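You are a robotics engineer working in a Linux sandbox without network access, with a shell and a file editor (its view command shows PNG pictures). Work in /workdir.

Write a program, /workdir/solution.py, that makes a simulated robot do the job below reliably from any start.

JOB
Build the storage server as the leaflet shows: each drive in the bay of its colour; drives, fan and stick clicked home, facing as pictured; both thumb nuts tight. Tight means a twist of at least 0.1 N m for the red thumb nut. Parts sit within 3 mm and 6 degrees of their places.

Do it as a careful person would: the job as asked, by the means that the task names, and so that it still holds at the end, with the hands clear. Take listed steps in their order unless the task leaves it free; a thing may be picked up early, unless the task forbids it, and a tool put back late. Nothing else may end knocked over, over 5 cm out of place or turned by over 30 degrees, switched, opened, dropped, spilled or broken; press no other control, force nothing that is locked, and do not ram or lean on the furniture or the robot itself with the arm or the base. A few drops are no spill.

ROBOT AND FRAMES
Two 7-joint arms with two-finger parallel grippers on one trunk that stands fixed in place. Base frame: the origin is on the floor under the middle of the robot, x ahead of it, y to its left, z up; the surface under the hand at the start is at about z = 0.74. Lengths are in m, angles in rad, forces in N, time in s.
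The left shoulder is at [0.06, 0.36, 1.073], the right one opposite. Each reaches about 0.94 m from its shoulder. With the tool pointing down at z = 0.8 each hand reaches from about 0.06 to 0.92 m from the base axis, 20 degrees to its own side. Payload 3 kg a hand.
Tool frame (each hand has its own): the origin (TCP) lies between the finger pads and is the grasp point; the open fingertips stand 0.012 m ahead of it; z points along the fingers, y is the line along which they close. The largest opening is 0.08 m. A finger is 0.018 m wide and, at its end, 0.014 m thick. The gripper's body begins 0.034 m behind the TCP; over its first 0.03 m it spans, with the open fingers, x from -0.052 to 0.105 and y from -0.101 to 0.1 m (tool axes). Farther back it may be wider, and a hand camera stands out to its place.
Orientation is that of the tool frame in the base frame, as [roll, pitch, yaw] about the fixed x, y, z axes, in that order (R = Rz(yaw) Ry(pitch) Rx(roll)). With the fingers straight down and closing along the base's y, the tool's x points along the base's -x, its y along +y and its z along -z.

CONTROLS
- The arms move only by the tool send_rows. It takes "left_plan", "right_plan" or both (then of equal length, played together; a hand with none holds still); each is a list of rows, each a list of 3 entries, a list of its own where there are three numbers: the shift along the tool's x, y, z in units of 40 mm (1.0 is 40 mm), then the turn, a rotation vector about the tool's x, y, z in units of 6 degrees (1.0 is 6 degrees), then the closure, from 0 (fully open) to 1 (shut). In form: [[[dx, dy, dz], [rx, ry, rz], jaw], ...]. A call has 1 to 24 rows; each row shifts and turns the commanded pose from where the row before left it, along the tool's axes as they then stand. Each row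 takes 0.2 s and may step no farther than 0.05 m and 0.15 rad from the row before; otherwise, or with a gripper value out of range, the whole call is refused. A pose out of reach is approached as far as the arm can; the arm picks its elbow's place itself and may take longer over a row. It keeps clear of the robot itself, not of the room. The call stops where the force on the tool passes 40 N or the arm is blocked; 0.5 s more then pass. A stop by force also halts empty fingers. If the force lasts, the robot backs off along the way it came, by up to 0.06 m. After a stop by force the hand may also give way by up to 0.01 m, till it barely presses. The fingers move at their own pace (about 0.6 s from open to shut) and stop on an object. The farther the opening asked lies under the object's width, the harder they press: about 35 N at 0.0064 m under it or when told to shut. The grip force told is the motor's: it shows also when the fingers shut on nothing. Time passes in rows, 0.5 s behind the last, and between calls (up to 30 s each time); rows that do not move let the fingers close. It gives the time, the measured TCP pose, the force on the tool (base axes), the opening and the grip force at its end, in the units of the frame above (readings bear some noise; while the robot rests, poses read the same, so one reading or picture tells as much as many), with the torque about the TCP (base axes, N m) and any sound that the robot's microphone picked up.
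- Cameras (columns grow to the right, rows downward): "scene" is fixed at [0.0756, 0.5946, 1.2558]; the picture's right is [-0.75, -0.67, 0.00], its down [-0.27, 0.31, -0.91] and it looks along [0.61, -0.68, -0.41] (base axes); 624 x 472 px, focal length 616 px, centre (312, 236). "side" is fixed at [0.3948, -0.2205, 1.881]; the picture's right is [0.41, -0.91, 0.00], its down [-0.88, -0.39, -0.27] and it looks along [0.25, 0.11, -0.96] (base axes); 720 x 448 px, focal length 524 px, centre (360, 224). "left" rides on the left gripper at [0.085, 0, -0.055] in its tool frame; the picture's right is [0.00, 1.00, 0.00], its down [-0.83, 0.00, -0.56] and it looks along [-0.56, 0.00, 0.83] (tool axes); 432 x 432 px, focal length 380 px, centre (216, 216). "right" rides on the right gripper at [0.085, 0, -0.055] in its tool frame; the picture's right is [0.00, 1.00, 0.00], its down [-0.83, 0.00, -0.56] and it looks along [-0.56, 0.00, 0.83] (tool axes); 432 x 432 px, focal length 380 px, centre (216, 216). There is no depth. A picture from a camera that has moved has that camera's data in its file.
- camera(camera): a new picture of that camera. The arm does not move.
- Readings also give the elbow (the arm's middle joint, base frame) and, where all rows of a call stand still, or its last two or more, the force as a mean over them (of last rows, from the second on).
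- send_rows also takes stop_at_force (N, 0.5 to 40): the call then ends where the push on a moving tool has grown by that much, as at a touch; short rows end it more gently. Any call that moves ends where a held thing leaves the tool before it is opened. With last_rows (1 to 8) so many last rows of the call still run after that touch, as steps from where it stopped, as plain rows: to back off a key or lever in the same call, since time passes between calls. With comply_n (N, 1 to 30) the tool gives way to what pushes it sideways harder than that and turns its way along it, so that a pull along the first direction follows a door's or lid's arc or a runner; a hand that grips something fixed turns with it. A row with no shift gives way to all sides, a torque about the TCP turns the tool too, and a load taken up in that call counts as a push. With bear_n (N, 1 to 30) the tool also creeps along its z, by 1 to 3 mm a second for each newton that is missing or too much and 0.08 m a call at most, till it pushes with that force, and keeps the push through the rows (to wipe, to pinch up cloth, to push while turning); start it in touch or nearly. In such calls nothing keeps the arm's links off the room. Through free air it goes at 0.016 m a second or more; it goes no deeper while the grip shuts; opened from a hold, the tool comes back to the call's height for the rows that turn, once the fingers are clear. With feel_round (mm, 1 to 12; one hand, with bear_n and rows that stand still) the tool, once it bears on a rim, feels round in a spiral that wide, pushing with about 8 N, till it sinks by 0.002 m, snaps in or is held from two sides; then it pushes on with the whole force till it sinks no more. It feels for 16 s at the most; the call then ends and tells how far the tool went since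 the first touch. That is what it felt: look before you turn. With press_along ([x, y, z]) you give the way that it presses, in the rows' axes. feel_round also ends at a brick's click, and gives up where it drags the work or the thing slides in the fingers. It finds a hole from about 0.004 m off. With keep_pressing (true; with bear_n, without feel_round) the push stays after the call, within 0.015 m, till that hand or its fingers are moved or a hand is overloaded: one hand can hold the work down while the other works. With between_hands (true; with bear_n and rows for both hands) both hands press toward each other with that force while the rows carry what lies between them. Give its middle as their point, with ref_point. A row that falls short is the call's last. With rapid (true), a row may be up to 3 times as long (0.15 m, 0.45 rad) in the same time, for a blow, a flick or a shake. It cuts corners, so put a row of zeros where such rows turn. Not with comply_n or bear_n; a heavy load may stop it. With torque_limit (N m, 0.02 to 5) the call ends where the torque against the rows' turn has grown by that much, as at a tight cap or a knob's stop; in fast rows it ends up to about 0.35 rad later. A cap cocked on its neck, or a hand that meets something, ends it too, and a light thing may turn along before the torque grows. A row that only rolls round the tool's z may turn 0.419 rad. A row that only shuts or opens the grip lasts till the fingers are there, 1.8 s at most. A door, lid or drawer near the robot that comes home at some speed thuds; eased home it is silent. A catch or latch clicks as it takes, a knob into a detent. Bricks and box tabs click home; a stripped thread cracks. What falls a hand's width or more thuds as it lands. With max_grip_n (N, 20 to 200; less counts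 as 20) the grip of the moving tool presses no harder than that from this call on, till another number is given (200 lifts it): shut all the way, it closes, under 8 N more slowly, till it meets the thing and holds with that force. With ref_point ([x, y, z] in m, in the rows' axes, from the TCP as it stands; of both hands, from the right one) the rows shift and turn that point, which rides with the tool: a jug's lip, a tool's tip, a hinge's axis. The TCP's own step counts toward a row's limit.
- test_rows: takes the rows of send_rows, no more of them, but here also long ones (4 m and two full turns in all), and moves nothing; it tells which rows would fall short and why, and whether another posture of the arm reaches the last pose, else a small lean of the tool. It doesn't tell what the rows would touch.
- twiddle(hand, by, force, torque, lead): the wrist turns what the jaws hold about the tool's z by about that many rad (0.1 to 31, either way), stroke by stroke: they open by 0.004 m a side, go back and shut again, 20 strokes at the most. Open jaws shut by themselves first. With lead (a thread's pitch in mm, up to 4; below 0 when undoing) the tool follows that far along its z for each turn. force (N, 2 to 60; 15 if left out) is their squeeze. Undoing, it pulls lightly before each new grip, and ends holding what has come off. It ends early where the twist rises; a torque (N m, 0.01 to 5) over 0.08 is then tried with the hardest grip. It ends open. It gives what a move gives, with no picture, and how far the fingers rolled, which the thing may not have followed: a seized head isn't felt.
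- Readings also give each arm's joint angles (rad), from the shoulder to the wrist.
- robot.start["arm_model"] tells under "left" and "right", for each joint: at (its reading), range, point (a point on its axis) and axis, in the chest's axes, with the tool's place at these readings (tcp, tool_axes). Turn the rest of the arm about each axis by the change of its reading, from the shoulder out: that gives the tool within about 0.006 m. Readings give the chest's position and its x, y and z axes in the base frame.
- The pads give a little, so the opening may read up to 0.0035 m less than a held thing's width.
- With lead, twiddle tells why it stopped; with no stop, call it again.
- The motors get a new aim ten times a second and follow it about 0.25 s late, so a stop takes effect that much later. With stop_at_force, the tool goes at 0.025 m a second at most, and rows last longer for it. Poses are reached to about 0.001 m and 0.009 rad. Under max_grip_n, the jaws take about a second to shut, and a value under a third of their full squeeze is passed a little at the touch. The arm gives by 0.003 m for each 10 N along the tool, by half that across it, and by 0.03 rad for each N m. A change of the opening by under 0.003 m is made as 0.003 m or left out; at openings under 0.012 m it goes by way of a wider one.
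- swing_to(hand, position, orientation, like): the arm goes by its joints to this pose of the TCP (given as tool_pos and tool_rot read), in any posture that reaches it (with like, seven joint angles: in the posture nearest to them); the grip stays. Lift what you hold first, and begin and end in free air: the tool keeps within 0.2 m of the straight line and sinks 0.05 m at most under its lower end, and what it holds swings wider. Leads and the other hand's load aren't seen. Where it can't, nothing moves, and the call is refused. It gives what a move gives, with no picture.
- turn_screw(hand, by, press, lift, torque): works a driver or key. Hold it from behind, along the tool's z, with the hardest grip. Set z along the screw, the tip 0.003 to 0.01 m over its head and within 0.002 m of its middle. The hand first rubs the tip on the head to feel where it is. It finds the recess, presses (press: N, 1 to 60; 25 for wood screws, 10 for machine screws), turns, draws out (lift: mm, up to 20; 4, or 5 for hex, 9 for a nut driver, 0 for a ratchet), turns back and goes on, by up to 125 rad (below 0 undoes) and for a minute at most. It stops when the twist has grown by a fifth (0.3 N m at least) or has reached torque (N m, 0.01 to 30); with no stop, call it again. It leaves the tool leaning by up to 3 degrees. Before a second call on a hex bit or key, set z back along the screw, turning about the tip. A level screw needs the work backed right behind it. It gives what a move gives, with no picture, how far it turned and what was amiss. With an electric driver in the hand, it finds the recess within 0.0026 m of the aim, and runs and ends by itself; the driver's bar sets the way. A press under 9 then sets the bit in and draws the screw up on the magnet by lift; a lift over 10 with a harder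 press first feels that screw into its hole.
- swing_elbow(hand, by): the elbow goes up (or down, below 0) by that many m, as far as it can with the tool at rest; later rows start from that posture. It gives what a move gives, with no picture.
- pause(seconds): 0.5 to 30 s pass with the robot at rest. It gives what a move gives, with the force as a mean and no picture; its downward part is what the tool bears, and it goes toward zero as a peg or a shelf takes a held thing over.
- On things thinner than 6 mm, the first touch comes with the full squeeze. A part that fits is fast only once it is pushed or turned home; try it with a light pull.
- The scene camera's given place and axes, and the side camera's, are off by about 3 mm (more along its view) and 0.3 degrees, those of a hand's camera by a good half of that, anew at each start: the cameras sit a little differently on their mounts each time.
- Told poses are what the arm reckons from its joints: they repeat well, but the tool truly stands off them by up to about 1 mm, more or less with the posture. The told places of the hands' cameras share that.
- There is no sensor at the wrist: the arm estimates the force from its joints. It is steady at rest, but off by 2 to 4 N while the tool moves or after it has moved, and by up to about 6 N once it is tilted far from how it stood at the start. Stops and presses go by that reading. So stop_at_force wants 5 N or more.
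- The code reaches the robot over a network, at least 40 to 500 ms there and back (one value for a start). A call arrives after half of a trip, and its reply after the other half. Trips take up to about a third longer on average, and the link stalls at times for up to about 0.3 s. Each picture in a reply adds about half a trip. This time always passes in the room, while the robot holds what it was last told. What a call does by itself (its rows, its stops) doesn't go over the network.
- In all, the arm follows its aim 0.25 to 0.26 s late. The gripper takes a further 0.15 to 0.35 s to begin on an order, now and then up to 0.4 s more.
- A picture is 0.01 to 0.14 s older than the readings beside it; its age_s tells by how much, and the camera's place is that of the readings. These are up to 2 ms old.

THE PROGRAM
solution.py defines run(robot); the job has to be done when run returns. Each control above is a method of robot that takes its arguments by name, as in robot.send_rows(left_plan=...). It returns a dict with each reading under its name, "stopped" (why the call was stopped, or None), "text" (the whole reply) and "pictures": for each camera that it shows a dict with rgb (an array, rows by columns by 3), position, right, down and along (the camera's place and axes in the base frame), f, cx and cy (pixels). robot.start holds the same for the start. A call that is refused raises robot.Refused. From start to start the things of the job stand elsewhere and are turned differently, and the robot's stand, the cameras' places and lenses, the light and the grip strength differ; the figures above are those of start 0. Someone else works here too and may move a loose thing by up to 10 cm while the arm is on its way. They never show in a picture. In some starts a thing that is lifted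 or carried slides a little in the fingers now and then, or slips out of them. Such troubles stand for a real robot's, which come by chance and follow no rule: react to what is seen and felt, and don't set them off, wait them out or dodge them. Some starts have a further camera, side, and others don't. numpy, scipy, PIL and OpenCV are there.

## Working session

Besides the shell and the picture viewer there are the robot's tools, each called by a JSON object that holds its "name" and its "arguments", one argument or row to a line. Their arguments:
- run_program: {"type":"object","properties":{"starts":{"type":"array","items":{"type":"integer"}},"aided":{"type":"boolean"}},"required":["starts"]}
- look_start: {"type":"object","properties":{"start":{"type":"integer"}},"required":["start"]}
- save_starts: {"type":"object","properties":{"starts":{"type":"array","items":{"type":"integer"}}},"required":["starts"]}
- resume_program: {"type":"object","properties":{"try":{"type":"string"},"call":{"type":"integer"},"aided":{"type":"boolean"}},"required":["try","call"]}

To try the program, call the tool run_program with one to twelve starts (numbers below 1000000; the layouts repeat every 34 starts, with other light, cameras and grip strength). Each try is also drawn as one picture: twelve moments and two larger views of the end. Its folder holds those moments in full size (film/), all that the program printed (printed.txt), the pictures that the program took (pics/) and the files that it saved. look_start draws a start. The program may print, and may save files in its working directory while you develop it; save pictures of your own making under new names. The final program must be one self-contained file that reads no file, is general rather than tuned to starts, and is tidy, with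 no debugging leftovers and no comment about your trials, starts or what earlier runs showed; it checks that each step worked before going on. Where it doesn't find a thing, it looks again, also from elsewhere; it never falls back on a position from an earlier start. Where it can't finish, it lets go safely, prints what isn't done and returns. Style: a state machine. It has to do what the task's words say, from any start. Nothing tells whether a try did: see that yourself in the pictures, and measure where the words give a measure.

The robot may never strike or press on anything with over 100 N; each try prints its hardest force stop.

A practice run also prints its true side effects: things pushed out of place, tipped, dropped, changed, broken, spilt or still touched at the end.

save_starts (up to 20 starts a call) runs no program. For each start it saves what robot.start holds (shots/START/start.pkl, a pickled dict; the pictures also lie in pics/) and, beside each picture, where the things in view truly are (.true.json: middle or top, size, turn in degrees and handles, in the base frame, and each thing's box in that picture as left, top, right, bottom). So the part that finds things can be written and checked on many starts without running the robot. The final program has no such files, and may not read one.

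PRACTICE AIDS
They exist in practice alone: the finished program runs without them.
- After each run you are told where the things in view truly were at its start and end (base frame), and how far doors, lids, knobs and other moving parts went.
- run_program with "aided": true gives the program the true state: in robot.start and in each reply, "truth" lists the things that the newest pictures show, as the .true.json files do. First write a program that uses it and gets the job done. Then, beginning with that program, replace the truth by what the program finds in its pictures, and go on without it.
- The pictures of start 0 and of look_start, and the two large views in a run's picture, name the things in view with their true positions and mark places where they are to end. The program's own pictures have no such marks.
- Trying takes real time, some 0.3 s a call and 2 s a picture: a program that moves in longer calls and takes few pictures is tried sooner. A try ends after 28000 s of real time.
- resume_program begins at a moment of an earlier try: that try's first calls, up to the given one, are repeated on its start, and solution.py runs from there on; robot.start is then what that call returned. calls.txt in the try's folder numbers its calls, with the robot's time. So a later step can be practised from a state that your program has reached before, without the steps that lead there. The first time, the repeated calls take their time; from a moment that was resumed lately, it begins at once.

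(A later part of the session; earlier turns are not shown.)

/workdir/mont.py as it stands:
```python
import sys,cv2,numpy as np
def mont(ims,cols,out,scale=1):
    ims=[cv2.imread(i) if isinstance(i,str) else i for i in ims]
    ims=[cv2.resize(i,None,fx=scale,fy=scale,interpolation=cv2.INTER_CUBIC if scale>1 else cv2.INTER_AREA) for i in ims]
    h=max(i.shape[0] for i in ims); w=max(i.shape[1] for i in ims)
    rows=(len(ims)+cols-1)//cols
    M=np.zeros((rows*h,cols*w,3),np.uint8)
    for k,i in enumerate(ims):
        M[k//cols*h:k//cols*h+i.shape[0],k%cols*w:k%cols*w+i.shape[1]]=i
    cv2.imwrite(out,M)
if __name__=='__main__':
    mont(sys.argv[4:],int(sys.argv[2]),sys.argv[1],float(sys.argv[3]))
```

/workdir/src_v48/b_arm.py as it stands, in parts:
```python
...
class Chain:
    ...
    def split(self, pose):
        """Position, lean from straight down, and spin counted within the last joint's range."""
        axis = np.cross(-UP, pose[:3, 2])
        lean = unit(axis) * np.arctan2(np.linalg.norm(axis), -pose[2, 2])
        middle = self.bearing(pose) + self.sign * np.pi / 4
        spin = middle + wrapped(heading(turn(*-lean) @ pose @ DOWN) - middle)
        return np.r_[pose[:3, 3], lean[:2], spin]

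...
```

{"name": "run_program", "arguments": {
  "starts": [1148,1149,1150,1151,1152,1153,1154,1155,1156,1157,1158,1159],
  "aided": false
}}

```text
start 1148: the program ran to its end; ended at 1444 s after 395 calls; force stops 0; side effects: none; picture: runs/056_start1148/film.png
truly, at the start (base frame, m): server chassis middle [0.702, -0.036, 0.812], turned -93.0 degrees; dust filter middle [0.725, 0.245, 0.792], turned -90.0 degrees; clear side panel middle [0.586, -0.32, 0.795], turned -90.0 degrees; clear side panel middle [0.634, -0.32, 0.795], turned -90.0 degrees; server lid middle [0.8, -0.345, 0.754], turned 87.0 degrees; red taped drive middle [0.61, 0.211, 0.794], turned -90.0 degrees; yellow taped drive middle [0.61, 0.305, 0.794], turned -90.0 degrees; green taped drive middle [0.61, 0.164, 0.794], turned -90.0 degrees; blue taped drive middle [0.61, 0.258, 0.794], turned -90.0 degrees; server fan middle [0.686, 0.384, 0.755], turned 90.0 degrees; red thumb nut middle [0.853, 0.109, 0.747], turned -140.0 degrees; red thumb nut middle [0.843, 0.065, 0.747], turned 117.0 degrees; purple boot stick middle [0.71, 0.305, 0.765], turned -90.0 degrees
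truly, at the end (base frame, m): server chassis middle [0.603, -0.03, 0.812], turned -90.0 degrees; dust filter middle [0.617, 0.055, 0.816], turned -90.0 degrees; clear side panel middle [0.565, -0.03, 0.819], turned -90.0 degrees; clear side panel middle [0.671, -0.03, 0.819], turned -90.0 degrees; server lid middle [0.617, -0.03, 0.886], turned 90.0 degrees; red taped drive middle [0.617, 0.018, 0.82], turned -90.0 degrees; yellow taped drive middle [0.617, -0.014, 0.82], turned -90.0 degrees; green taped drive middle [0.617, -0.046, 0.82], turned -90.0 degrees; blue taped drive middle [0.617, -0.078, 0.82], turned -90.0 degrees; server fan middle [0.617, -0.117, 0.808], turned -90.0 degrees; red thumb nut middle [0.617, 0.087, 0.883], turned -121.0 degrees; red thumb nut middle [0.617, -0.147, 0.883], turned 78.0 degrees; purple boot stick middle [0.539, -0.115, 0.789], turned -90.0 degrees
truly, parts that move: shipping carton right flap turns from 0 (shut) to 200 (open) degrees: 150 at the start, 150 to 150 on the way, 150 at the end
CARRY: the fan slipped out
INSERT: the fan did not reach its place
CARRY: the thumb nut slipped out
The server is built.

start 1149: the program ran to its end; ended at 1394 s after 371 calls; force stops 0; side effects: none; picture: runs/056_start1149/film.png
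truly, at the start (base frame, m): server chassis middle [0.718, -0.08, 0.812], turned -90.0 degrees; dust filter middle [0.725, 0.195, 0.792], turned -90.0 degrees; clear side panel middle [0.586, -0.37, 0.795], turned -90.0 degrees; clear side panel middle [0.634, -0.37, 0.795], turned -90.0 degrees; server lid middle [0.763, -0.413, 0.754], turned -87.0 degrees; red taped drive middle [0.61, 0.161, 0.794], turned -90.0 degrees; yellow taped drive middle [0.61, 0.255, 0.794], turned -90.0 degrees; green taped drive middle [0.61, 0.114, 0.794], turned -90.0 degrees; blue taped drive middle [0.61, 0.208, 0.794], turned -90.0 degrees; server fan middle [0.565, 0.013, 0.752], turned -130.0 degrees; red thumb nut middle [0.573, -0.138, 0.747], turned -111.0 degrees; red thumb nut middle [0.84, -0.138, 0.747], turned 97.0 degrees; purple boot stick middle [0.71, 0.255, 0.765], turned -90.0 degrees; leaflet middle [0.99, -0.169, 0.873], turned -84.0 degrees
truly, at the end (base frame, m): server chassis middle [0.602, -0.077, 0.812], turned -89.0 degrees; dust filter middle [0.615, 0.008, 0.817], turned -89.0 degrees; clear side panel middle [0.563, -0.078, 0.819], turned -89.0 degrees; clear side panel middle [0.669, -0.076, 0.819], turned -89.0 degrees; server lid middle [0.616, -0.077, 0.886], turned -89.0 degrees; red taped drive middle [0.615, -0.029, 0.82], turned -89.0 degrees; yellow taped drive middle [0.616, -0.061, 0.82], turned -89.0 degrees; green taped drive middle [0.616, -0.093, 0.82], turned -89.0 degrees; blue taped drive middle [0.617, -0.125, 0.82], turned -89.0 degrees; server fan middle [0.617, -0.164, 0.808], turned -89.0 degrees; red thumb nut middle [0.618, -0.194, 0.883], turned -138.0 degrees; red thumb nut middle [0.614, 0.04, 0.883], turned 95.0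 degrees; purple boot stick middle [0.539, -0.163, 0.789], turned -89.0 degrees
truly, parts that move: shipping carton right flap turns from 0 (shut) to 200 (open) degrees: 150 at the start, 150 to 150 on the way, 150 at the end
The server is built.

start 1150: the program ran to its end; ended at 1554 s after 406 calls; force stops 2, the hardest at 40 N; side effects: none; picture: runs/056_start1150/film.png
truly, at the start (base frame, m): server chassis middle [0.629, 0.017, 0.812], turned 89.0 degrees; dust filter middle [0.725, 0.295, 0.792], turned -90.0 degrees; clear side panel middle [0.586, -0.27, 0.795], turned -90.0 degrees; clear side panel middle [0.634, -0.27, 0.795], turned -90.0 degrees; server lid middle [0.826, -0.362, 0.754], turned -50.0 degrees; red taped drive middle [0.61, 0.261, 0.794], turned -90.0 degrees; yellow taped drive middle [0.61, 0.355, 0.794], turned -90.0 degrees; green taped drive middle [0.61, 0.214, 0.794], turned -90.0 degrees; blue taped drive middle [0.61, 0.308, 0.794], turned -90.0 degrees; server fan middle [0.812, 0.078, 0.752], turned -91.0 degrees; red thumb nut middle [0.541, 0.178, 0.747], turned 136.0 degrees; red thumb nut middle [0.785, -0.033, 0.747], turned -99.0 degrees; purple boot stick middle [0.71, 0.355, 0.765], turned -90.0 degrees
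truly, at the end (base frame, m): server chassis middle [0.604, 0.021, 0.812], turned -94.0 degrees; dust filter middle [0.624, 0.105, 0.816], turned -94.0 degrees; clear side panel middle [0.567, 0.023, 0.819], turned -94.0 degrees; clear side panel middle [0.673, 0.017, 0.819], turned -94.0 degrees; server lid middle [0.618, 0.02, 0.886], turned -94.0 degrees; red taped drive middle [0.621, 0.068, 0.82], turned -94.0 degrees; yellow taped drive middle [0.619, 0.036, 0.82], turned -94.0 degrees; green taped drive middle [0.617, 0.004, 0.82], turned -94.0 degrees; blue taped drive middle [0.615, -0.028, 0.82], turned -93.0 degrees; server fan middle [0.613, -0.067, 0.808], turned -94.0 degrees; red thumb nut middle [0.626, 0.137, 0.883], turned 115.0 degrees; red thumb nut middle [0.611, -0.097, 0.883], turned -100.0 degrees; purple boot stick middle [0.535, -0.06, 0.789], turned -94.0 degrees
truly, parts that move: shipping carton right flap turns from 0 (shut) to 200 (open) degrees: 150 at the start, 150 to 150 on the way, 150 at the end
CARRY: the thumb nut slipped out
The server is built.

start 1151: the program ran to its end; ended at 1060 s after 275 calls; force stops 0; side effects: none; picture: runs/056_start1151/film.png
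truly, at the start (base frame, m): server chassis middle [0.694, -0.037, 0.812], turned -21.0 degrees; dust filter middle [0.725, 0.195, 0.792], turned -90.0 degrees; clear side panel middle [0.586, -0.37, 0.795], turned -90.0 degrees; clear side panel middle [0.634, -0.37, 0.795], turned -90.0 degrees; server lid middle [0.865, -0.447, 0.754], turned -12.0 degrees; red taped drive middle [0.61, 0.161, 0.794], turned -90.0 degrees; yellow taped drive middle [0.61, 0.255, 0.794], turned -90.0 degrees; green taped drive middle [0.61, 0.114, 0.794], turned -90.0 degrees; blue taped drive middle [0.61, 0.208, 0.794], turned -90.0 degrees; server fan middle [0.829, 0.142, 0.755], turned 0.0 degrees; red thumb nut middle [0.562, -0.209, 0.747], turned 121.0 degrees; red thumb nut middle [0.525, -0.287, 0.747], turned -178.0 degrees; purple boot stick middle [0.71, 0.255, 0.765], turned -90.0 degrees
truly, at the end (base frame, m): server chassis middle [0.694, -0.037, 0.812], turned -21.0 degrees; dust filter middle [0.725, 0.195, 0.792], turned -90.0 degrees; clear side panel middle [0.586, -0.37, 0.795], turned -90.0 degrees; clear side panel middle [0.634, -0.37, 0.795], turned -90.0 degrees; server lid middle [0.865, -0.447, 0.754], turned -12.0 degrees; red taped drive middle [0.61, 0.161, 0.794], turned -90.0 degrees; yellow taped drive middle [0.61, 0.255, 0.794], turned -90.0 degrees; green taped drive middle [0.61, 0.114, 0.794], turned -90.0 degrees; blue taped drive middle [0.61, 0.208, 0.794], turned -90.0 degrees; server fan middle [0.829, 0.142, 0.755], turned 0.0 degrees; red thumb nut middle [0.562, -0.209, 0.747], turned 121.0 degrees; red thumb nut middle [0.525, -0.287, 0.747], turned -178.0 degrees; purple boot stick middle [0.71, 0.255, 0.765], turned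 -90.0 degrees
SURVEY: not found: lid
SURVEY: not found: lid
SURVEY: not found: lid
SURVEY: not found: lid
SURVEY: not found: lid
SURVEY: not found: lid
SURVEY: not found: lid
SURVEY: not found: lid
SURVEY: not found: lid
SURVEY: not found: lid
SURVEY: not found: lid
Not done: blue drive, green drive, yellow drive, red drive, fan, dust filter, side panel, side panel, lid, thumb nut, thumb nut, boot stick

start 1152: the program ran to its end; ended at 1710 s after 469 calls; force stops 0; side effects: none; picture: runs/056_start1152/film.png
truly, at the start (base frame, m): server chassis middle [0.817, -0.143, 0.812], turned -94.0 degrees; dust filter middle [0.775, 0.145, 0.792], turned -90.0 degrees; clear side panel middle [0.636, -0.42, 0.795], turned -90.0 degrees; clear side panel middle [0.684, -0.42, 0.795], turned -90.0 degrees; server lid middle [0.876, -0.498, 0.754], turned 64.0 degrees; red taped drive middle [0.66, 0.111, 0.794], turned -90.0 degrees; yellow taped drive middle [0.66, 0.205, 0.794], turned -90.0 degrees; green taped drive middle [0.66, 0.064, 0.794], turned -90.0 degrees; blue taped drive middle [0.66, 0.158, 0.794], turned -90.0 degrees; server fan middle [0.573, 0.248, 0.754], turned 180.0 degrees; red thumb nut middle [0.663, -0.138, 0.747], turned 78.0 degrees; red thumb nut middle [0.609, -0.182, 0.747], turned 57.0 degrees; purple boot stick middle [0.76, 0.205, 0.765], turned -90.0 degrees
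truly, at the end (base frame, m): server chassis middle [0.654, -0.136, 0.812], turned -90.0 degrees; dust filter middle [0.669, -0.051, 0.816], turned -90.0 degrees; clear side panel middle [0.617, -0.136, 0.819], turned -90.0 degrees; clear side panel middle [0.72, -0.136, 0.819], turned -90.0 degrees; server lid middle [0.668, -0.136, 0.886], turned 90.0 degrees; red taped drive middle [0.668, -0.088, 0.82], turned -90.0 degrees; yellow taped drive middle [0.668, -0.12, 0.82], turned -90.0 degrees; green taped drive middle [0.668, -0.152, 0.82], turned -90.0 degrees; blue taped drive middle [0.668, -0.184, 0.82], turned -90.0 degrees; server fan middle [0.668, -0.223, 0.808], turned -90.0 degrees; red thumb nut middle [0.669, -0.019, 0.883], turned 20.0 degrees; red thumb nut middle [0.668, -0.253, 0.883], turned 104.0 degrees; purple boot stick middle [0.589, -0.22, 0.789], turned -90.0 degrees
truly, parts that move: shipping carton right flap turns from 0 (shut) to 200 (open) degrees: 150 at the start, 150 to 150 on the way, 150 at the end
CARRY: the blue drive slipped out
CARRY: the thumb nut slipped out
The server is built.

start 1153: the program ran to its end; ended at 1322 s after 359 calls; force stops 1, the hardest at 43 N; side effects: none; picture: runs/056_start1153/film.png
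truly, at the start (base frame, m): server chassis middle [0.732, -0.128, 0.812], turned -83.0 degrees; dust filter middle [0.775, 0.145, 0.792], turned -90.0 degrees; clear side panel middle [0.636, -0.42, 0.795], turned -90.0 degrees; clear side panel middle [0.684, -0.42, 0.795], turned -90.0 degrees; server lid middle [0.94, -0.491, 0.754], turned -4.0 degrees; red taped drive middle [0.66, 0.111, 0.794], turned -90.0 degrees; yellow taped drive middle [0.66, 0.205, 0.794], turned -90.0 degrees; green taped drive middle [0.66, 0.064, 0.794], turned -90.0 degrees; blue taped drive middle [0.66, 0.158, 0.794], turned -90.0 degrees; server fan middle [0.657, 0.262, 0.755], turned 90.0 degrees; red thumb nut middle [0.597, -0.215, 0.747], turned 59.0 degrees; red thumb nut middle [0.875, -0.182, 0.747], turned -102.0 degrees; purple boot stick middle [0.76, 0.205, 0.765], turned -90.0 degrees
truly, at the end (base frame, m): server chassis middle [0.654, -0.129, 0.812], turned -90.0 degrees; dust filter middle [0.668, -0.045, 0.817], turned -90.0 degrees; clear side panel middle [0.616, -0.13, 0.819], turned -90.0 degrees; clear side panel middle [0.719, -0.13, 0.819], turned -90.0 degrees; server lid middle [0.668, -0.13, 0.886], turned -90.0 degrees; red taped drive middle [0.667, -0.081, 0.82], turned -90.0 degrees; yellow taped drive middle [0.668, -0.113, 0.82], turned -90.0 degrees; green taped drive middle [0.668, -0.145, 0.82], turned -90.0 degrees; blue taped drive middle [0.668, -0.177, 0.82], turned -90.0 degrees; server fan middle [0.668, -0.216, 0.808], turned -90.0 degrees; red thumb nut middle [0.668, -0.246, 0.883], turned 43.0 degrees; red thumb nut middle [0.667, -0.012, 0.883], turned -143.0 degrees; purple boot stick middle [0.59, -0.216, 0.789], turned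 -90.0 degrees
truly, parts that move: shipping carton right flap turns from 0 (shut) to 200 (open) degrees: 150 at the start, 150 to 150 on the way, 150 at the end
The server is built.

start 1154: the program ran to its end; ended at 1152 s after 400 calls; force stops 0; side effects: none; picture: runs/056_start1154/film.png
truly, at the start (base frame, m): server chassis middle [0.751, -0.122, 0.812], turned -98.0 degrees; dust filter middle [0.775, 0.145, 0.792], turned -90.0 degrees; clear side panel middle [0.636, -0.42, 0.795], turned -90.0 degrees; clear side panel middle [0.684, -0.42, 0.795], turned -90.0 degrees; server lid middle [0.847, -0.483, 0.754], turned -90.0 degrees; red taped drive middle [0.66, 0.111, 0.794], turned -90.0 degrees; yellow taped drive middle [0.66, 0.205, 0.794], turned -90.0 degrees; green taped drive middle [0.66, 0.064, 0.794], turned -90.0 degrees; blue taped drive middle [0.66, 0.158, 0.794], turned -90.0 degrees; server fan middle [0.641, 0.307, 0.752], turned 173.0 degrees; red thumb nut middle [0.781, -0.3, 0.747], turned 63.0 degrees; red thumb nut middle [0.603, -0.224, 0.747], turned 149.0 degrees; purple boot stick middle [0.76, 0.205, 0.765], turned -90.0 degrees
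truly, at the end (base frame, m): server chassis middle [0.652, -0.127, 0.812], turned -91.0 degrees; dust filter middle [0.668, -0.043, 0.816], turned -91.0 degrees; clear side panel middle [0.635, -0.43, 0.804], turned -90.0 degrees; clear side panel middle [0.718, -0.128, 0.819], turned -91.0 degrees; server lid middle [0.847, -0.483, 0.754], turned -90.0 degrees; red taped drive middle [0.667, -0.079, 0.82], turned -90.0 degrees; yellow taped drive middle [0.667, -0.111, 0.82], turned -91.0 degrees; green taped drive middle [0.666, -0.143, 0.82], turned -91.0 degrees; blue taped drive middle [0.666, -0.175, 0.82], turned -91.0 degrees; server fan middle [0.666, -0.214, 0.808], turned -91.0 degrees; red thumb nut middle [0.781, -0.3, 0.747], turned 63.0 degrees; red thumb nut middle [0.647, -0.59, 0.747], turned 149.0 degrees; purple boot stick middle [0.76, 0.205, 0.765], turned -90.0 degrees
CARRY: the side panel slipped out
Not done: side panel, lid, thumb nut, thumb nut, boot stick

start 1155: the program ran to its end; ended at 1344 s after 354 calls; force stops 0; side effects: none; picture: runs/056_start1155/film.png
truly, at the start (base frame, m): server chassis middle [0.761, -0.137, 0.812], turned -76.0 degrees; dust filter middle [0.725, 0.145, 0.792], turned -90.0 degrees; clear side panel middle [0.586, -0.42, 0.795], turned -90.0 degrees; clear side panel middle [0.634, -0.42, 0.795], turned -90.0 degrees; server lid middle [0.767, -0.46, 0.754], turned -85.0 degrees; red taped drive middle [0.61, 0.111, 0.794], turned -90.0 degrees; yellow taped drive middle [0.61, 0.205, 0.794], turned -90.0 degrees; green taped drive middle [0.61, 0.064, 0.794], turned -90.0 degrees; blue taped drive middle [0.61, 0.158, 0.794], turned -90.0 degrees; server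 fan middle [0.81, 0.247, 0.755], turned 5.0 degrees; red thumb nut middle [0.588, -0.232, 0.747], turned -69.0 degrees; red thumb nut middle [0.577, -0.116, 0.747], turned 57.0 degrees; purple boot stick middle [0.71, 0.205, 0.765], turned -90.0 degrees
truly, at the end (base frame, m): server chassis middle [0.603, -0.126, 0.812], turned -85.0 degrees; dust filter middle [0.611, -0.041, 0.816], turned -85.0 degrees; clear side panel middle [0.566, -0.13, 0.819], turned -85.0 degrees; clear side panel middle [0.668, -0.121, 0.819], turned -85.0 degrees; server lid middle [0.617, -0.126, 0.886], turned -85.0 degrees; red taped drive middle [0.613, -0.077, 0.82], turned -85.0 degrees; yellow taped drive middle [0.616, -0.109, 0.82], turned -85.0 degrees; green taped drive middle [0.618, -0.141, 0.82], turned -85.0 degrees; blue taped drive middle [0.621, -0.173, 0.82], turned -85.0 degrees; server fan middle [0.624, -0.212, 0.808], turned -85.0 degrees; red thumb nut middle [0.608, -0.009, 0.883], turned -82.0 degrees; red thumb nut middle [0.626, -0.242, 0.883], turned 48.0 degrees; purple boot stick middle [0.545, -0.216, 0.789], turned -85.0 degrees
The server is built.

start 1156: the program ran to its end; ended at 1753 s after 494 calls; force stops 1, the hardest at 40 N; side effects: none; picture: runs/056_start1156/film.png
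truly, at the start (base frame, m): server chassis middle [0.834, -0.164, 0.812], turned 95.0 degrees; dust filter middle [0.775, 0.145, 0.792], turned -90.0 degrees; clear side panel middle [0.636, -0.42, 0.795], turned -90.0 degrees; clear side panel middle [0.684, -0.42, 0.795], turned -90.0 degrees; server lid middle [0.815, -0.464, 0.754], turned 74.0 degrees; red taped drive middle [0.66, 0.111, 0.794], turned -90.0 degrees; yellow taped drive middle [0.66, 0.205, 0.794], turned -90.0 degrees; green taped drive middle [0.66, 0.064, 0.794], turned -90.0 degrees; blue taped drive middle [0.66, 0.158, 0.794], turned -90.0 degrees; server fan middle [0.704, 0.298, 0.752], turned -61.0 degrees; red thumb nut middle [0.596, 0.226, 0.747], turned -63.0 degrees; red thumb nut middle [0.576, -0.333, 0.747], turned 96.0 degrees; purple boot stick middle [0.76, 0.205, 0.765], turned -90.0 degrees
truly, at the end (base frame, m): server chassis middle [0.653, -0.134, 0.812], turned -92.0 degrees; dust filter middle [0.669, -0.049, 0.816], turned -92.0 degrees; clear side panel middle [0.615, -0.134, 0.819], turned -92.0 degrees; clear side panel middle [0.721, -0.137, 0.819], turned -92.0 degrees; server lid middle [0.667, -0.135, 0.886], turned 89.0 degrees; red taped drive middle [0.668, -0.087, 0.82], turned -91.0 degrees; yellow taped drive middle [0.667, -0.119, 0.82], turned -92.0 degrees; green taped drive middle [0.666, -0.151, 0.82], turned -92.0 degrees; blue taped drive middle [0.665, -0.183, 0.82], turned -92.0 degrees; server fan middle [0.664, -0.222, 0.808], turned -92.0 degrees; red thumb nut middle [0.67, -0.018, 0.883], turned -159.0 degrees; red thumb nut middle [0.663, -0.252, 0.883], turned 82.0 degrees; purple boot stick middle [0.586, -0.217, 0.789],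 turned -92.0 degrees
truly, parts that move: shipping carton right flap turns from 0 (shut) to 200 (open) degrees: 150 at the start, 150 to 150 on the way, 150 at the end
CARRY: the thumb nut slipped out
PICK: the left hand met something on its way down
INSERT: the boot stick did not reach its place
The server is built.

start 1157: the program ran to its end; ended at 715 s after 245 calls; force stops 0; side effects: none; picture: runs/056_start1157/film.png
truly, at the start (base frame, m): server chassis middle [0.779, -0.148, 0.812], turned 77.0 degrees; dust filter middle [0.775, 0.145, 0.792], turned -90.0 degrees; clear side panel middle [0.636, -0.42, 0.795], turned -90.0 degrees; clear side panel middle [0.684, -0.42, 0.795], turned -90.0 degrees; server lid middle [0.828, -0.446, 0.754], turned -83.0 degrees; red taped drive middle [0.66, 0.111, 0.794], turned -90.0 degrees; yellow taped drive middle [0.66, 0.205, 0.794], turned -90.0 degrees; green taped drive middle [0.66, 0.064, 0.794], turned -90.0 degrees; blue taped drive middle [0.66, 0.158, 0.794], turned -90.0 degrees; server fan middle [0.87, 0.235, 0.755], turned 20.0 degrees; red thumb nut middle [0.642, -0.254, 0.747], turned 55.0 degrees; red thumb nut middle [0.578, 0.175, 0.747], turned -21.0 degrees; purple boot stick middle [0.76, 0.205, 0.765], turned -90.0 degrees
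truly, at the end (base frame, m): server chassis middle [0.655, -0.131, 0.812], turned -86.0 degrees; dust filter middle [0.775, 0.145, 0.792], turned -90.0 degrees; clear side panel middle [0.636, -0.42, 0.795], turned -90.0 degrees; clear side panel middle [0.684, -0.42, 0.795], turned -90.0 degrees; server lid middle [0.828, -0.446, 0.754], turned -83.0 degrees; red taped drive middle [0.666, -0.083, 0.82], turned -86.0 degrees; yellow taped drive middle [0.668, -0.115, 0.82], turned -86.0 degrees; green taped drive middle [0.67, -0.146, 0.82], turned -86.0 degrees; blue taped drive middle [0.672, -0.178, 0.82], turned -86.0 degrees; server fan middle [0.842, 0.285, 0.78], turned 120.0 degrees; red thumb nut middle [0.688, -0.593, 0.747], turned 54.0 degrees; red thumb nut middle [0.578, 0.175, 0.747], turned -21.0 degrees; purple boot stick middle [0.76, 0.205, 0.765], turned -90.0 degrees; leaflet middle [1.047, -0.058, 0.873], turned -88.0 degrees
PICK: the fan slipped out
HAND_OVER: the left hand did not arrive: out of reach
HAND_OVER: the left hand did not arrive: out of reach
HAND_OVER: the left hand did not arrive: out of reach
HAND_OVER: the left hand did not arrive: out of reach
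HAND_OVER: the left hand did not arrive: out of reach
HAND_OVER: the left hand did not arrive: out of reach
HAND_OVER: the left hand did not arrive: out of reach
HAND_OVER: the left hand did not arrive: out of reach
CARRY: the left hand did not get through: out of reach
CARRY: the left hand did not get through: out of reach
CARRY: the left hand did not get through: out of reach
CARRY: the left hand did not get through: out of reach
CARRY: the left hand did not get through: out of reach
CARRY: the left hand did not get through: out of reach
Not done: fan, dust filter, side panel, side panel, lid, thumb nut, thumb nut, boot stick

start 1158: the program ran to its end; ended at 1334 s after 367 calls; force stops 0; side effects: none; picture: runs/056_start1158/film.png
truly, at the start (base frame, m): server chassis middle [0.726, -0.04, 0.812], turned -89.0 degrees; dust filter middle [0.725, 0.245, 0.792], turned -90.0 degrees; clear side panel middle [0.586, -0.32, 0.795], turned -90.0 degrees; clear side panel middle [0.634, -0.32, 0.795], turned -90.0 degrees; server lid middle [0.794, -0.335, 0.754], turned -105.0 degrees; red taped drive middle [0.61, 0.211, 0.794], turned -90.0 degrees; yellow taped drive middle [0.61, 0.305, 0.794], turned -90.0 degrees; green taped drive middle [0.61, 0.164, 0.794], turned -90.0 degrees; blue taped drive middle [0.61, 0.258, 0.794], turned -90.0 degrees; server fan middle [0.58, -0.11, 0.752], turned -117.0 degrees; red thumb nut middle [0.608, 0.088, 0.747], turned 121.0 degrees; red thumb nut middle [0.848, -0.085, 0.747], turned 101.0 degrees; purple boot stick middle [0.71, 0.305, 0.765], turned -90.0 degrees
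truly, at the end (base frame, m): server chassis middle [0.603, -0.031, 0.812], turned -89.0 degrees; dust filter middle [0.616, 0.054, 0.816], turned -89.0 degrees; clear side panel middle [0.562, -0.032, 0.819], turned -89.0 degrees; clear side panel middle [0.668, -0.03, 0.819], turned -89.0 degrees; server lid middle [0.617, -0.031, 0.886], turned -89.0 degrees; red taped drive middle [0.616, 0.017, 0.82], turned -89.0 degrees; yellow taped drive middle [0.617, -0.015, 0.82], turned -89.0 degrees; green taped drive middle [0.617, -0.047, 0.82], turned -89.0 degrees; blue taped drive middle [0.617, -0.079, 0.82], turned -89.0 degrees; server fan middle [0.618, -0.118, 0.808], turned -89.0 degrees; red thumb nut middle [0.618, -0.148, 0.883], turned 169.0 degrees; red thumb nut middle [0.615, 0.086, 0.883], turned 60.0 degrees; purple boot stick middle [0.539, -0.116, 0.789], turned -90.0 degrees
truly, parts that move: shipping carton right flap turns from 0 (shut) to 200 (open) degrees: 150 at the start, 150 to 150 on the way, 150 at the end
The server is built.

start 1159: the program ran to its end; ended at 1292 s after 352 calls; force stops 1, the hardest at 40 N; side effects: none; picture: runs/056_start1159/film.png
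truly, at the start (base frame, m): server chassis middle [0.683, -0.07, 0.812], turned -92.0 degrees; dust filter middle [0.725, 0.195, 0.792], turned -90.0 degrees; clear side panel middle [0.586, -0.37, 0.795], turned -90.0 degrees; clear side panel middle [0.634, -0.37, 0.795], turned -90.0 degrees; server lid middle [0.785, -0.403, 0.754], turned -108.0 degrees; red taped drive middle [0.61, 0.161, 0.794], turned -90.0 degrees; yellow taped drive middle [0.61, 0.255, 0.794], turned -90.0 degrees; green taped drive middle [0.61, 0.114, 0.794], turned -90.0 degrees; blue taped drive middle [0.61, 0.208, 0.794], turned -90.0 degrees; server fan middle [0.843, 0.197, 0.752], turned -90.0 degrees; red thumb nut middle [0.836, -0.015, 0.747], turned 153.0 degrees; red thumb nut middle [0.548, 0.043, 0.747], turned 9.0 degrees; purple boot stick middle [0.71, 0.255, 0.765], turned -90.0 degrees; leaflet middle [1.005, -0.074, 0.873], turned -87.0 degrees
truly, at the end (base frame, m): server chassis middle [0.605, -0.079, 0.812], turned -90.0 degrees; dust filter middle [0.62, 0.005, 0.816], turned -90.0 degrees; clear side panel middle [0.568, -0.08, 0.819], turned -90.0 degrees; clear side panel middle [0.671, -0.08, 0.819], turned -90.0 degrees; server lid middle [0.62, -0.08, 0.886], turned -90.0 degrees; red taped drive middle [0.62, -0.031, 0.82], turned -90.0 degrees; yellow taped drive middle [0.619, -0.063, 0.82], turned -90.0 degrees; green taped drive middle [0.619, -0.095, 0.82], turned -90.0 degrees; blue taped drive middle [0.619, -0.127, 0.82], turned -90.0 degrees; server fan middle [0.619, -0.166, 0.808], turned -90.0 degrees; red thumb nut middle [0.619, -0.196, 0.883], turned -132.0 degrees; red thumb nut middle [0.62, 0.038, 0.883], turned -6.0 degrees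; purple boot stick middle [0.54, -0.164, 0.789], turned -90.0 degrees
truly, parts that move: shipping carton right flap turns from 0 (shut) to 200 (open) degrees: 150 at the start, 150 to 150 on the way, 150 at the end
The server is built.
```

```bash
cd /workdir; ls runs/056_start1151 runs/056_start1151/pics | head -30; head -20 runs/056_start1151/calls.txt | cut -c1-200; cat dev.py | head -50
```

```text
runs/056_start1151:
calls.txt
film
film.png
pics
printed.txt
solution.py

runs/056_start1151/pics:
000_left.json
000_left.png
000_right.json
000_right.png
000_scene.json
000_scene.png
000_side.json
000_side.png
005_left.json
005_left.png
008_left.json
008_left.png
015_right.json
015_right.png
018_right.json
018_right.png
021_right.json
021_right.png
029_right.json
029_right.png
036_left.json
1 4.1 s send_rows
2 9.7 s send_rows
3 13.2 s send_rows
4 13.3 s camera
5 16.2 s send_rows
6 16.4 s camera
7 22.1 s send_rows
8 25.6 s send_rows
9 31.1 s send_rows
10 34.6 s send_rows
11 34.8 s camera
12 37.4 s send_rows
13 37.6 s camera
14 67.0 s send_rows
15 67.2 s camera
16 73.7 s send_rows
17 76.4 s send_rows
18 78.2 s swing_to
19 83.7 s send_rows
20 86.8 s send_rows
"""offline helpers"""
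import glob,pickle,sys,time,json
_src=''.join(open(f).read() for f in sorted(glob.glob('/workdir/src/[a-y]_*.py')))
exec(compile(_src,'all','exec'))
np.set_printoptions(precision=2,suppress=True,linewidth=180)
def load(f): return pickle.load(open(f,'rb'))
def toolof(p):
    return frame(p['position'],np.transpose([p['right'],p['down'],p['along']]))@inverse(CAMERA)
def mkview(p,offset=(0,0,0),gap=0.08):
    T=toolof(p)
    v=View(p,T@shift(*offset)@CAMERA,finger_boxes(gap).grown(0.002).at(T)); v.rgb=p['rgb']; v.tool=T
    return v
def overlay(v,items,scale=2,gamma=0.7,others=None):
    im=cv2.resize(np.ascontiguousarray(v.rgb[:,:,::-1]),None,fx=scale,fy=scale,interpolation=cv2.INTER_CUBIC)
    im=(255*(im/255.)**gamma).astype(np.uint8)
    allb=Boxes.joined([s.opaque.at(p) for s,p in items]+([others] if others is not None else []))
    for shape,pose in items:
        e=shape.edges
        P=place(pose,e[:,:3]);T=e[:,3:6]@pose[:3,:3].T;N=e[:,6:9]@pose[:3,:3].T
        te=unit(v.eye-P);N=np.where(e[:,10:]>0,te,N);P=P+e[:,10:]*unit(np.cross(T,te))
        sh=v.shows(P,N,allb)
        a=v.project(P[sh])[0];b=unit(v.project(P[sh]+MM*T[sh])[0]-a)
        for p,t in zip(a,b):
            q=(p+0.5)*scale-0.5
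            cv2.line(im,tuple(np.rint((q-2*t)*16).astype(int)),tuple(np.rint((q+2*t)*16).astype(int)),(255,0,255),1,cv2.LINE_AA,4)
    return im
from mont import mont
def crop(rgb,x0,y0,x1,y1,s=5,gamma=0.6):
    im=cv2.resize(np.ascontiguousarray(rgb[y0:y1,x0:x1,::-1]),None,fx=s,fy=s,interpolation=cv2.INTER_CUBIC); return (255*(im/255.)**gamma).astype(np.uint8)
import re
_m=re.search(r'def edge_evidence.*?\n    return .*?\n',_src,re.S).group(0)
exec(re.sub(r'\n    return .*\n','\n    return locals()\n',_m).replace('def edge_evidence','def evidence_locals'))
_m=re.search(r'def edges_in_sight.*?\n    return .*?\n',_src,re.S).group(0)
exec(re.sub(r'\n    return .*\n','\n    return shown\n',_m).replace('def edges_in_sight','def shown_mask'))
def silh(shape,pose,view):
    e=shape.edges; P=place(pose,e[:,:3]); T=e[:,3:6]@pose[:3,:3].T
    return P+e[:,10:]*unit(np.cross(T,unit(view.eye-P)))
def bundle(make,par,free,obs,poses,sig,iters=12,psig=3.0,verbose=True,start=3.0):
    """obs: list of (view,key,arg,others); object pose = poses[key] (about own frame, sig[key]) ; shape=make(par,arg).
    key may be a tuple of keys -> product of poses"""
    par=dict(par); par0=dict(par); keys=list(poses); d={k:np.zeros(6) for k in keys}; n=len(free)+6*len(keys)
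    def P(ks,dd):
        T=np.eye(4)
        for k in ks: T=T@poses[k]@twist(dd[k]*sig[k])
        return T
    for it in range(iters):
        s2=max(1.0,start*0.7**it)**2*1.2
        H=np.zeros((n,n)); b=np.zeros(n); tot=0;cnt=0;rms=[]
        cache={}
        for v,ks,arg,others in obs:
```

```bash
cd /workdir; cat > tmp/pics.py <<'EOF'
"""pics.py RUN name... : montage of raw pictures"""
import sys,cv2,glob,numpy as np
from mont import mont
ims=[]
for n in sys.argv[3:]:
    im=cv2.imread(glob.glob(f'runs/{sys.argv[1]}/pics/{n}*.png')[0]); ims.append(im)
mont(ims,int(sys.argv[2]),'tmp/a.png')
EOF
PYTHONPATH=$PYTHONPATH:. python tmp/pics.py 056_start1151 3 015 018 021 029 036 000_right; ls runs/056_start1151/pics/*.png | head -30 | xargs -n1 basename | tr '\n' ' '; cat runs/056_start1151/pics/015_right.json
```

```text
000_left.png 000_right.png 000_scene.png 000_side.png 005_left.png 008_left.png 015_right.png 018_right.png 021_right.png 029_right.png 036_left.png 039_left.png 042_left.png 044_left.png 052_right.png 054_right.png 057_right.png 059_right.png 065_left.png 068_left.png 071_left.png 073_left.png 080_right.png 083_right.png 085_right.png 092_right.png 098_left.png 100_left.png 103_left.png 105_left.png {"position": [0.5716, -0.2005, 1.3002], "right": [-0.006, -1.0, -0.0019], "down": [-0.9848, 0.0062, -0.1738], "along": [0.1738, 0.0009, -0.9848], "f": 380.4, "cx": 216.0, "cy": 216.0, "age_s": 0.113}
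```

View /workdir/tmp/a.png

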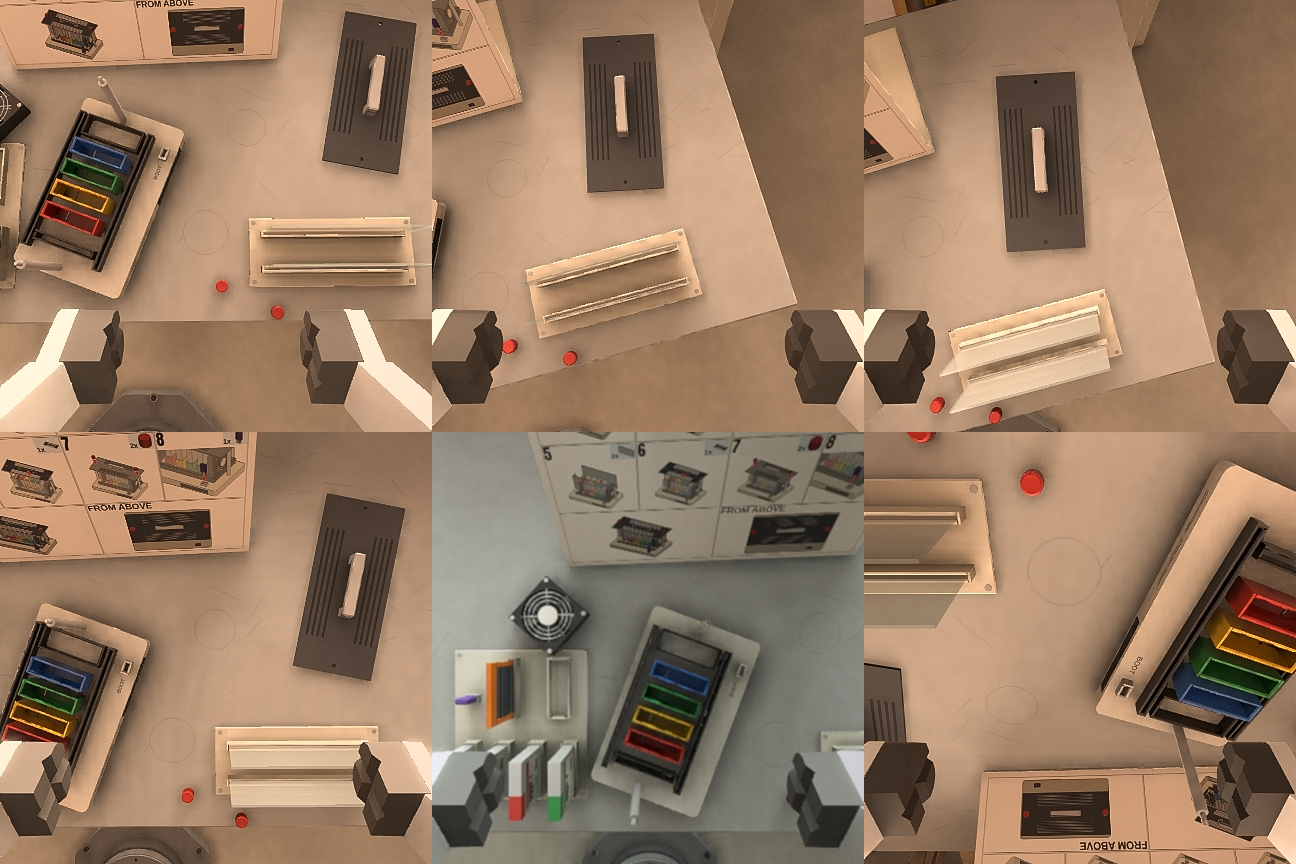

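```bash
cd /workdir; cat > tmp/cast.py <<'EOF'
import glob,cv2,numpy as np,os
seen={}
for d in sorted(glob.glob('runs/0[3-5]*_start*')):
    s=d.split('start')[1]
    for side in ('left','right'):
        fs=sorted(glob.glob(f'{d}/pics/*_{side}.png'))
        if len(fs)>3 and fs[0].endswith(f'000_{side}.png') and fs[1][-13:-10]<'030' : seen[s,side]=fs[1]
rows=[]
for (s,side),f in seen.items():
    rgb=cv2.GaussianBlur(np.float32(cv2.imread(f)[...,::-1]),(0,0),0.7)+4
    br=rgb.max(2)>=np.percentile(rgb.max(2),35); b=rgb[br]
    cast=np.median(b/b.mean(1,keepdims=True),0); pl=(np.ptp(b,axis=1)<0.3*b.max(1))
    rows.append((1-cast.min()/cast.max(),s,side,cast.round(2),pl.mean().round(2),f))
rows.sort(key=lambda r:-r[0]); print(len(rows))
for r in rows[:10]: print(round(r[0],2),*r[1:])
print(np.percentile([r[0] for r in rows],[10,50,90]))
EOF
python tmp/cast.py; PYTHONPATH=$PYTHONPATH:. python - <<'EOF'
import glob,os
for r in ('056_start1154','056_start1157'):
    L=open(f'runs/{r}/calls.txt').read().split('\n')
    print(r,len(L),[os.path.basename(f)[:5] for f in sorted(glob.glob(f'runs/{r}/pics/*.png'))][-45:])
    print(os.listdir(f'runs/{r}/film'))
EOF
```

```text
268
0.36 1151 right [1.22 0.99 0.79] 0.06 runs/056_start1151/pics/015_right.png
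0.18 1045 left [1.09 1.01 0.89] 0.99 runs/037_start1045/pics/005_left.png
0.18 1109 left [1.09 1.02 0.89] 0.98 runs/051_start1109/pics/005_left.png
0.17 1066 left [1.09 1.02 0.9 ] 0.98 runs/038_start1066/pics/007_left.png
0.17 90 right [1.09 1.01 0.9 ] 0.99 runs/035_start90/pics/015_right.png
0.16 1095 left [1.09 1.   0.91] 0.98 runs/040_start1095/pics/005_left.png
0.16 1131 left [1.07 1.03 0.9 ] 0.98 runs/054_start1131/pics/005_left.png
0.16 1137 left [1.08 1.02 0.9 ] 0.98 runs/053_start1137/pics/005_left.png
0.16 1131 right [1.08 1.02 0.9 ] 0.99 runs/054_start1131/pics/015_right.png
0.16 1133 left [1.07 1.03 0.9 ] 0.98 runs/053_start1133/pics/005_left.png
[0.02481923 0.05688527 0.11468633]
056_start1154 401 ['176_r', '180_l', '185_l', '188_l', '191_r', '196_r', '201_r', '203_r', '216_r', '219_l', '221_l', '229_l', '231_l', '244_r', '246_r', '248_r', '255_r', '257_r', '269_r', '271_r', '273_r', '284_l', '286_l', '291_r', '293_r', '296_r', '298_r', '313_r', '315_r', '330_r', '332_r', '347_r', '349_r', '364_r', '366_r', '381_r', '383_r', '398_r', '400_r', '414_r', '426_r', '428_r', '443_r', '445_r', '449_r']
['01_30s.png', '02_106s.png', '09_813s.png', '03_141s.png', '11_1152s.png', '05_261s.png', '00_0s.png', '10_1061s.png', '07_462s.png', '08_647s.png', '04_204s.png', '06_369s.png']
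056_start1157 246 ['046_r', '048_r', '059_r', '064_r', '067_r', '074_r', '076_r', '078_r', '087_r', '089_r', '096_r', '099_r', '101_r', '108_r', '110_r', '120_r', '124_l', '126_l', '134_l', '136_l', '142_l', '144_l', '146_l', '154_l', '156_l', '168_r', '171_l', '174_l', '194_l', '196_l', '203_r', '205_r', '210_l', '212_l', '221_l', '223_r', '228_r', '231_r', '234_l', '239_l', '246_l', '248_l', '252_l', '254_l', '257_l']
['01_30s.png', '05_188s.png', '11_715s.png', '03_111s.png', '08_397s.png', '00_0s.png', '10_587s.png', '07_316s.png', '02_87s.png', '06_246s.png', '04_147s.png', '09_471s.png']
```

View /workdir/runs/056_start1157/film.png

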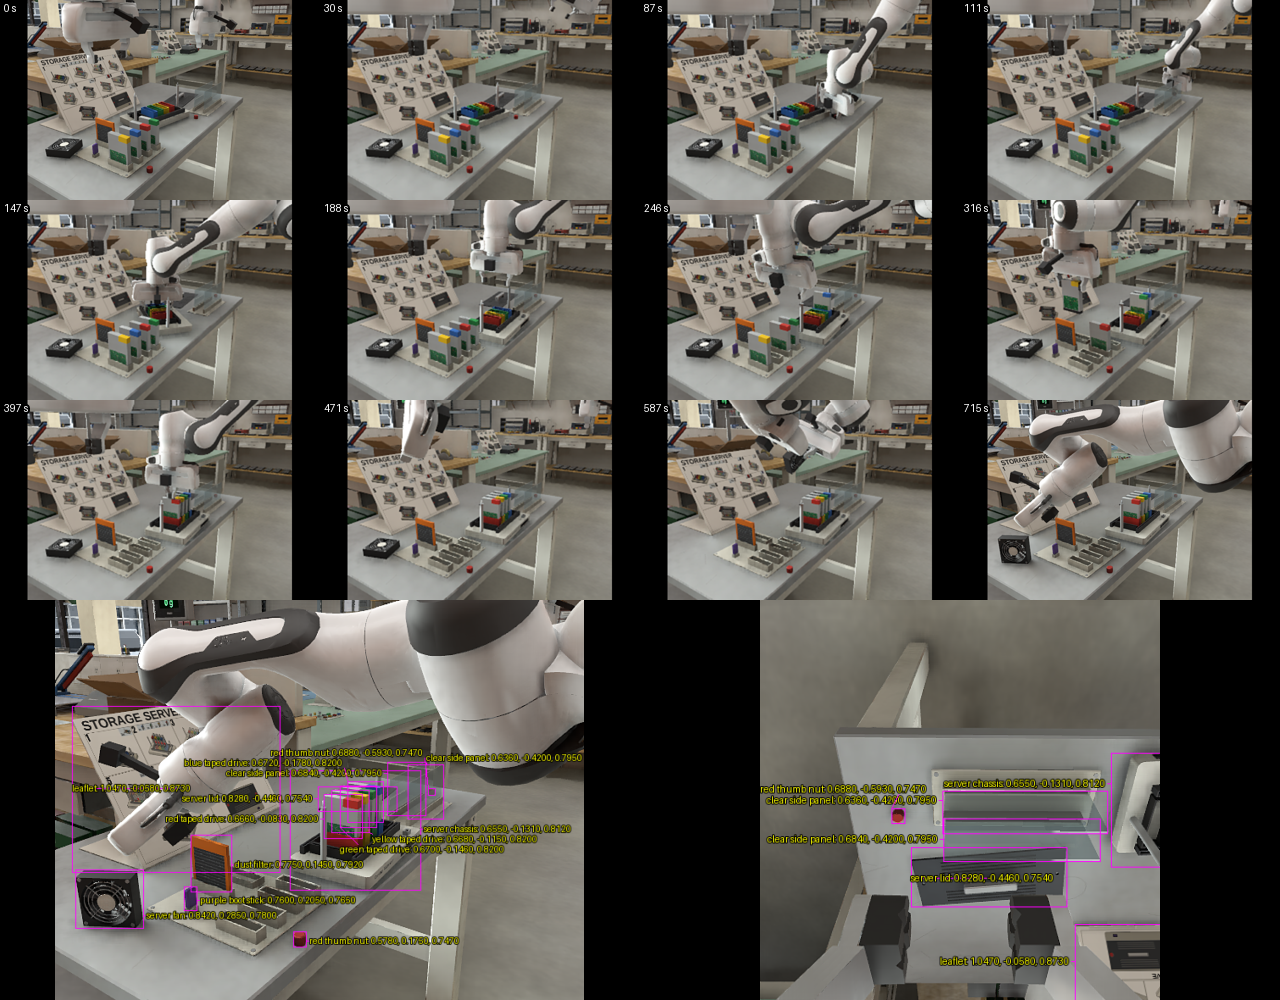

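```bash
cd /workdir; PYTHONPATH=$PYTHONPATH:. python tmp/pics.py 056_start1154 3 269 271 273 291 293 296 298 313 315; sed -n '236,300p' runs/056_start1154/calls.txt | awk '{printf "%s:%s:%s ",$1,$2,substr($4,1,4)}'; echo;  sed -n '165,246p' runs/056_start1157/calls.txt | awk '{printf "%s:%s:%s ",$1,$2,substr($4,1,5)}'
```

```text
236:676.2:send 237:677.4:send 238:678.7:send 239:680.9:send 240:684.9:send 241:690.4:send 242:693.8:send 243:693.9:came 244:696.5:send 245:696.6:came 246:702.1:send 247:705.6:send 248:711.1:send 249:714.5:send 250:714.6:came 251:717.0:send 252:717.1:came 253:730.3:send 254:730.4:came 255:733.6:send 256:733.7:came 257:736.7:send 258:738.1:send 259:740.3:send 260:743.6:send 261:755.5:send 262:761.5:send 263:766.1:send 264:768.0:send 265:768.8:send 266:770.0:send 267:771.4:send 268:774.6:send 269:775.6:send 270:775.8:came 271:782.0:send 272:782.2:came 273:787.8:send 274:793.2:send 275:797.5:send 276:799.1:send 277:802.1:send 278:808.1:send 279:812.8:send 280:814.4:send 281:815.2:send 282:816.4:send 283:817.8:send 284:821.0:send 285:822.1:send 286:822.2:came 287:828.5:send 288:828.6:came 289:834.2:send 290:839.7:send 291:844.9:send 292:846.5:send 293:849.6:send 294:855.6:send 295:860.0:send 296:861.8:send 297:862.6:send 298:863.9:send 299:865.1:send 300:868.3:send 
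165:489.3:swing 166:494.7:send_ 167:498.1:send_ 168:498.2:camer 169:500.6:send_ 170:500.7:camer 171:518.5:send_ 172:521.3:send_ 173:526.7:send_ 174:526.8:camer 175:534.5:send_ 176:534.6:camer 177:538.3:send_ 178:541.3:send_ 179:545.5:send_ 180:546.7:send_ 181:548.7:send_ 182:552.2:send_ 183:555.0:send_ 184:555.1:camer 185:559.5:send_ 186:559.6:camer 187:562.9:send_ 188:564.6:send_ 189:566.1:send_ 190:569.9:send_ 191:570.0:camer 192:575.6:send_ 193:581.0:send_ 194:581.1:camer 195:586.5:send_ 196:586.6:camer 197:590.0:send_ 198:591.7:send_ 199:593.1:send_ 200:596.9:send_ 201:597.0:camer 202:602.4:send_ 203:614.5:send_ 204:624.1:send_ 205:629.5:send_ 206:636.4:send_ 207:636.5:camer 208:638.6:send_ 209:638.7:camer 210:640.9:send_ 211:642.5:send_ 212:645.3:send_ 213:645.4:camer 214:650.7:send_ 215:650.8:camer 216:657.0:send_ 217:657.1:camer 218:661.5:send_ 219:663.4:send_ 220:665.5:send_ 221:668.9:send_ 222:672.2:send_ 223:673.3:send_ 224:674.4:send_ 225:675.4:send_ 226:676.7:send_ 227:678.0:send_ 228:679.2:send_ 229:680.5:send_ 230:689.7:send_ 231:690.5:send_ 232:692.0:send_ 233:694.4:send_ 234:695.8:send_ 235:697.8:send_ 236:699.2:send_ 237:701.3:send_ 238:702.7:send_ 239:704.7:send_ 240:706.3:send_ 241:708.7:send_ 242:711.0:send_ 243:712.4:send_ 244:714.6:send_ 245:715.4:send_ 
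```

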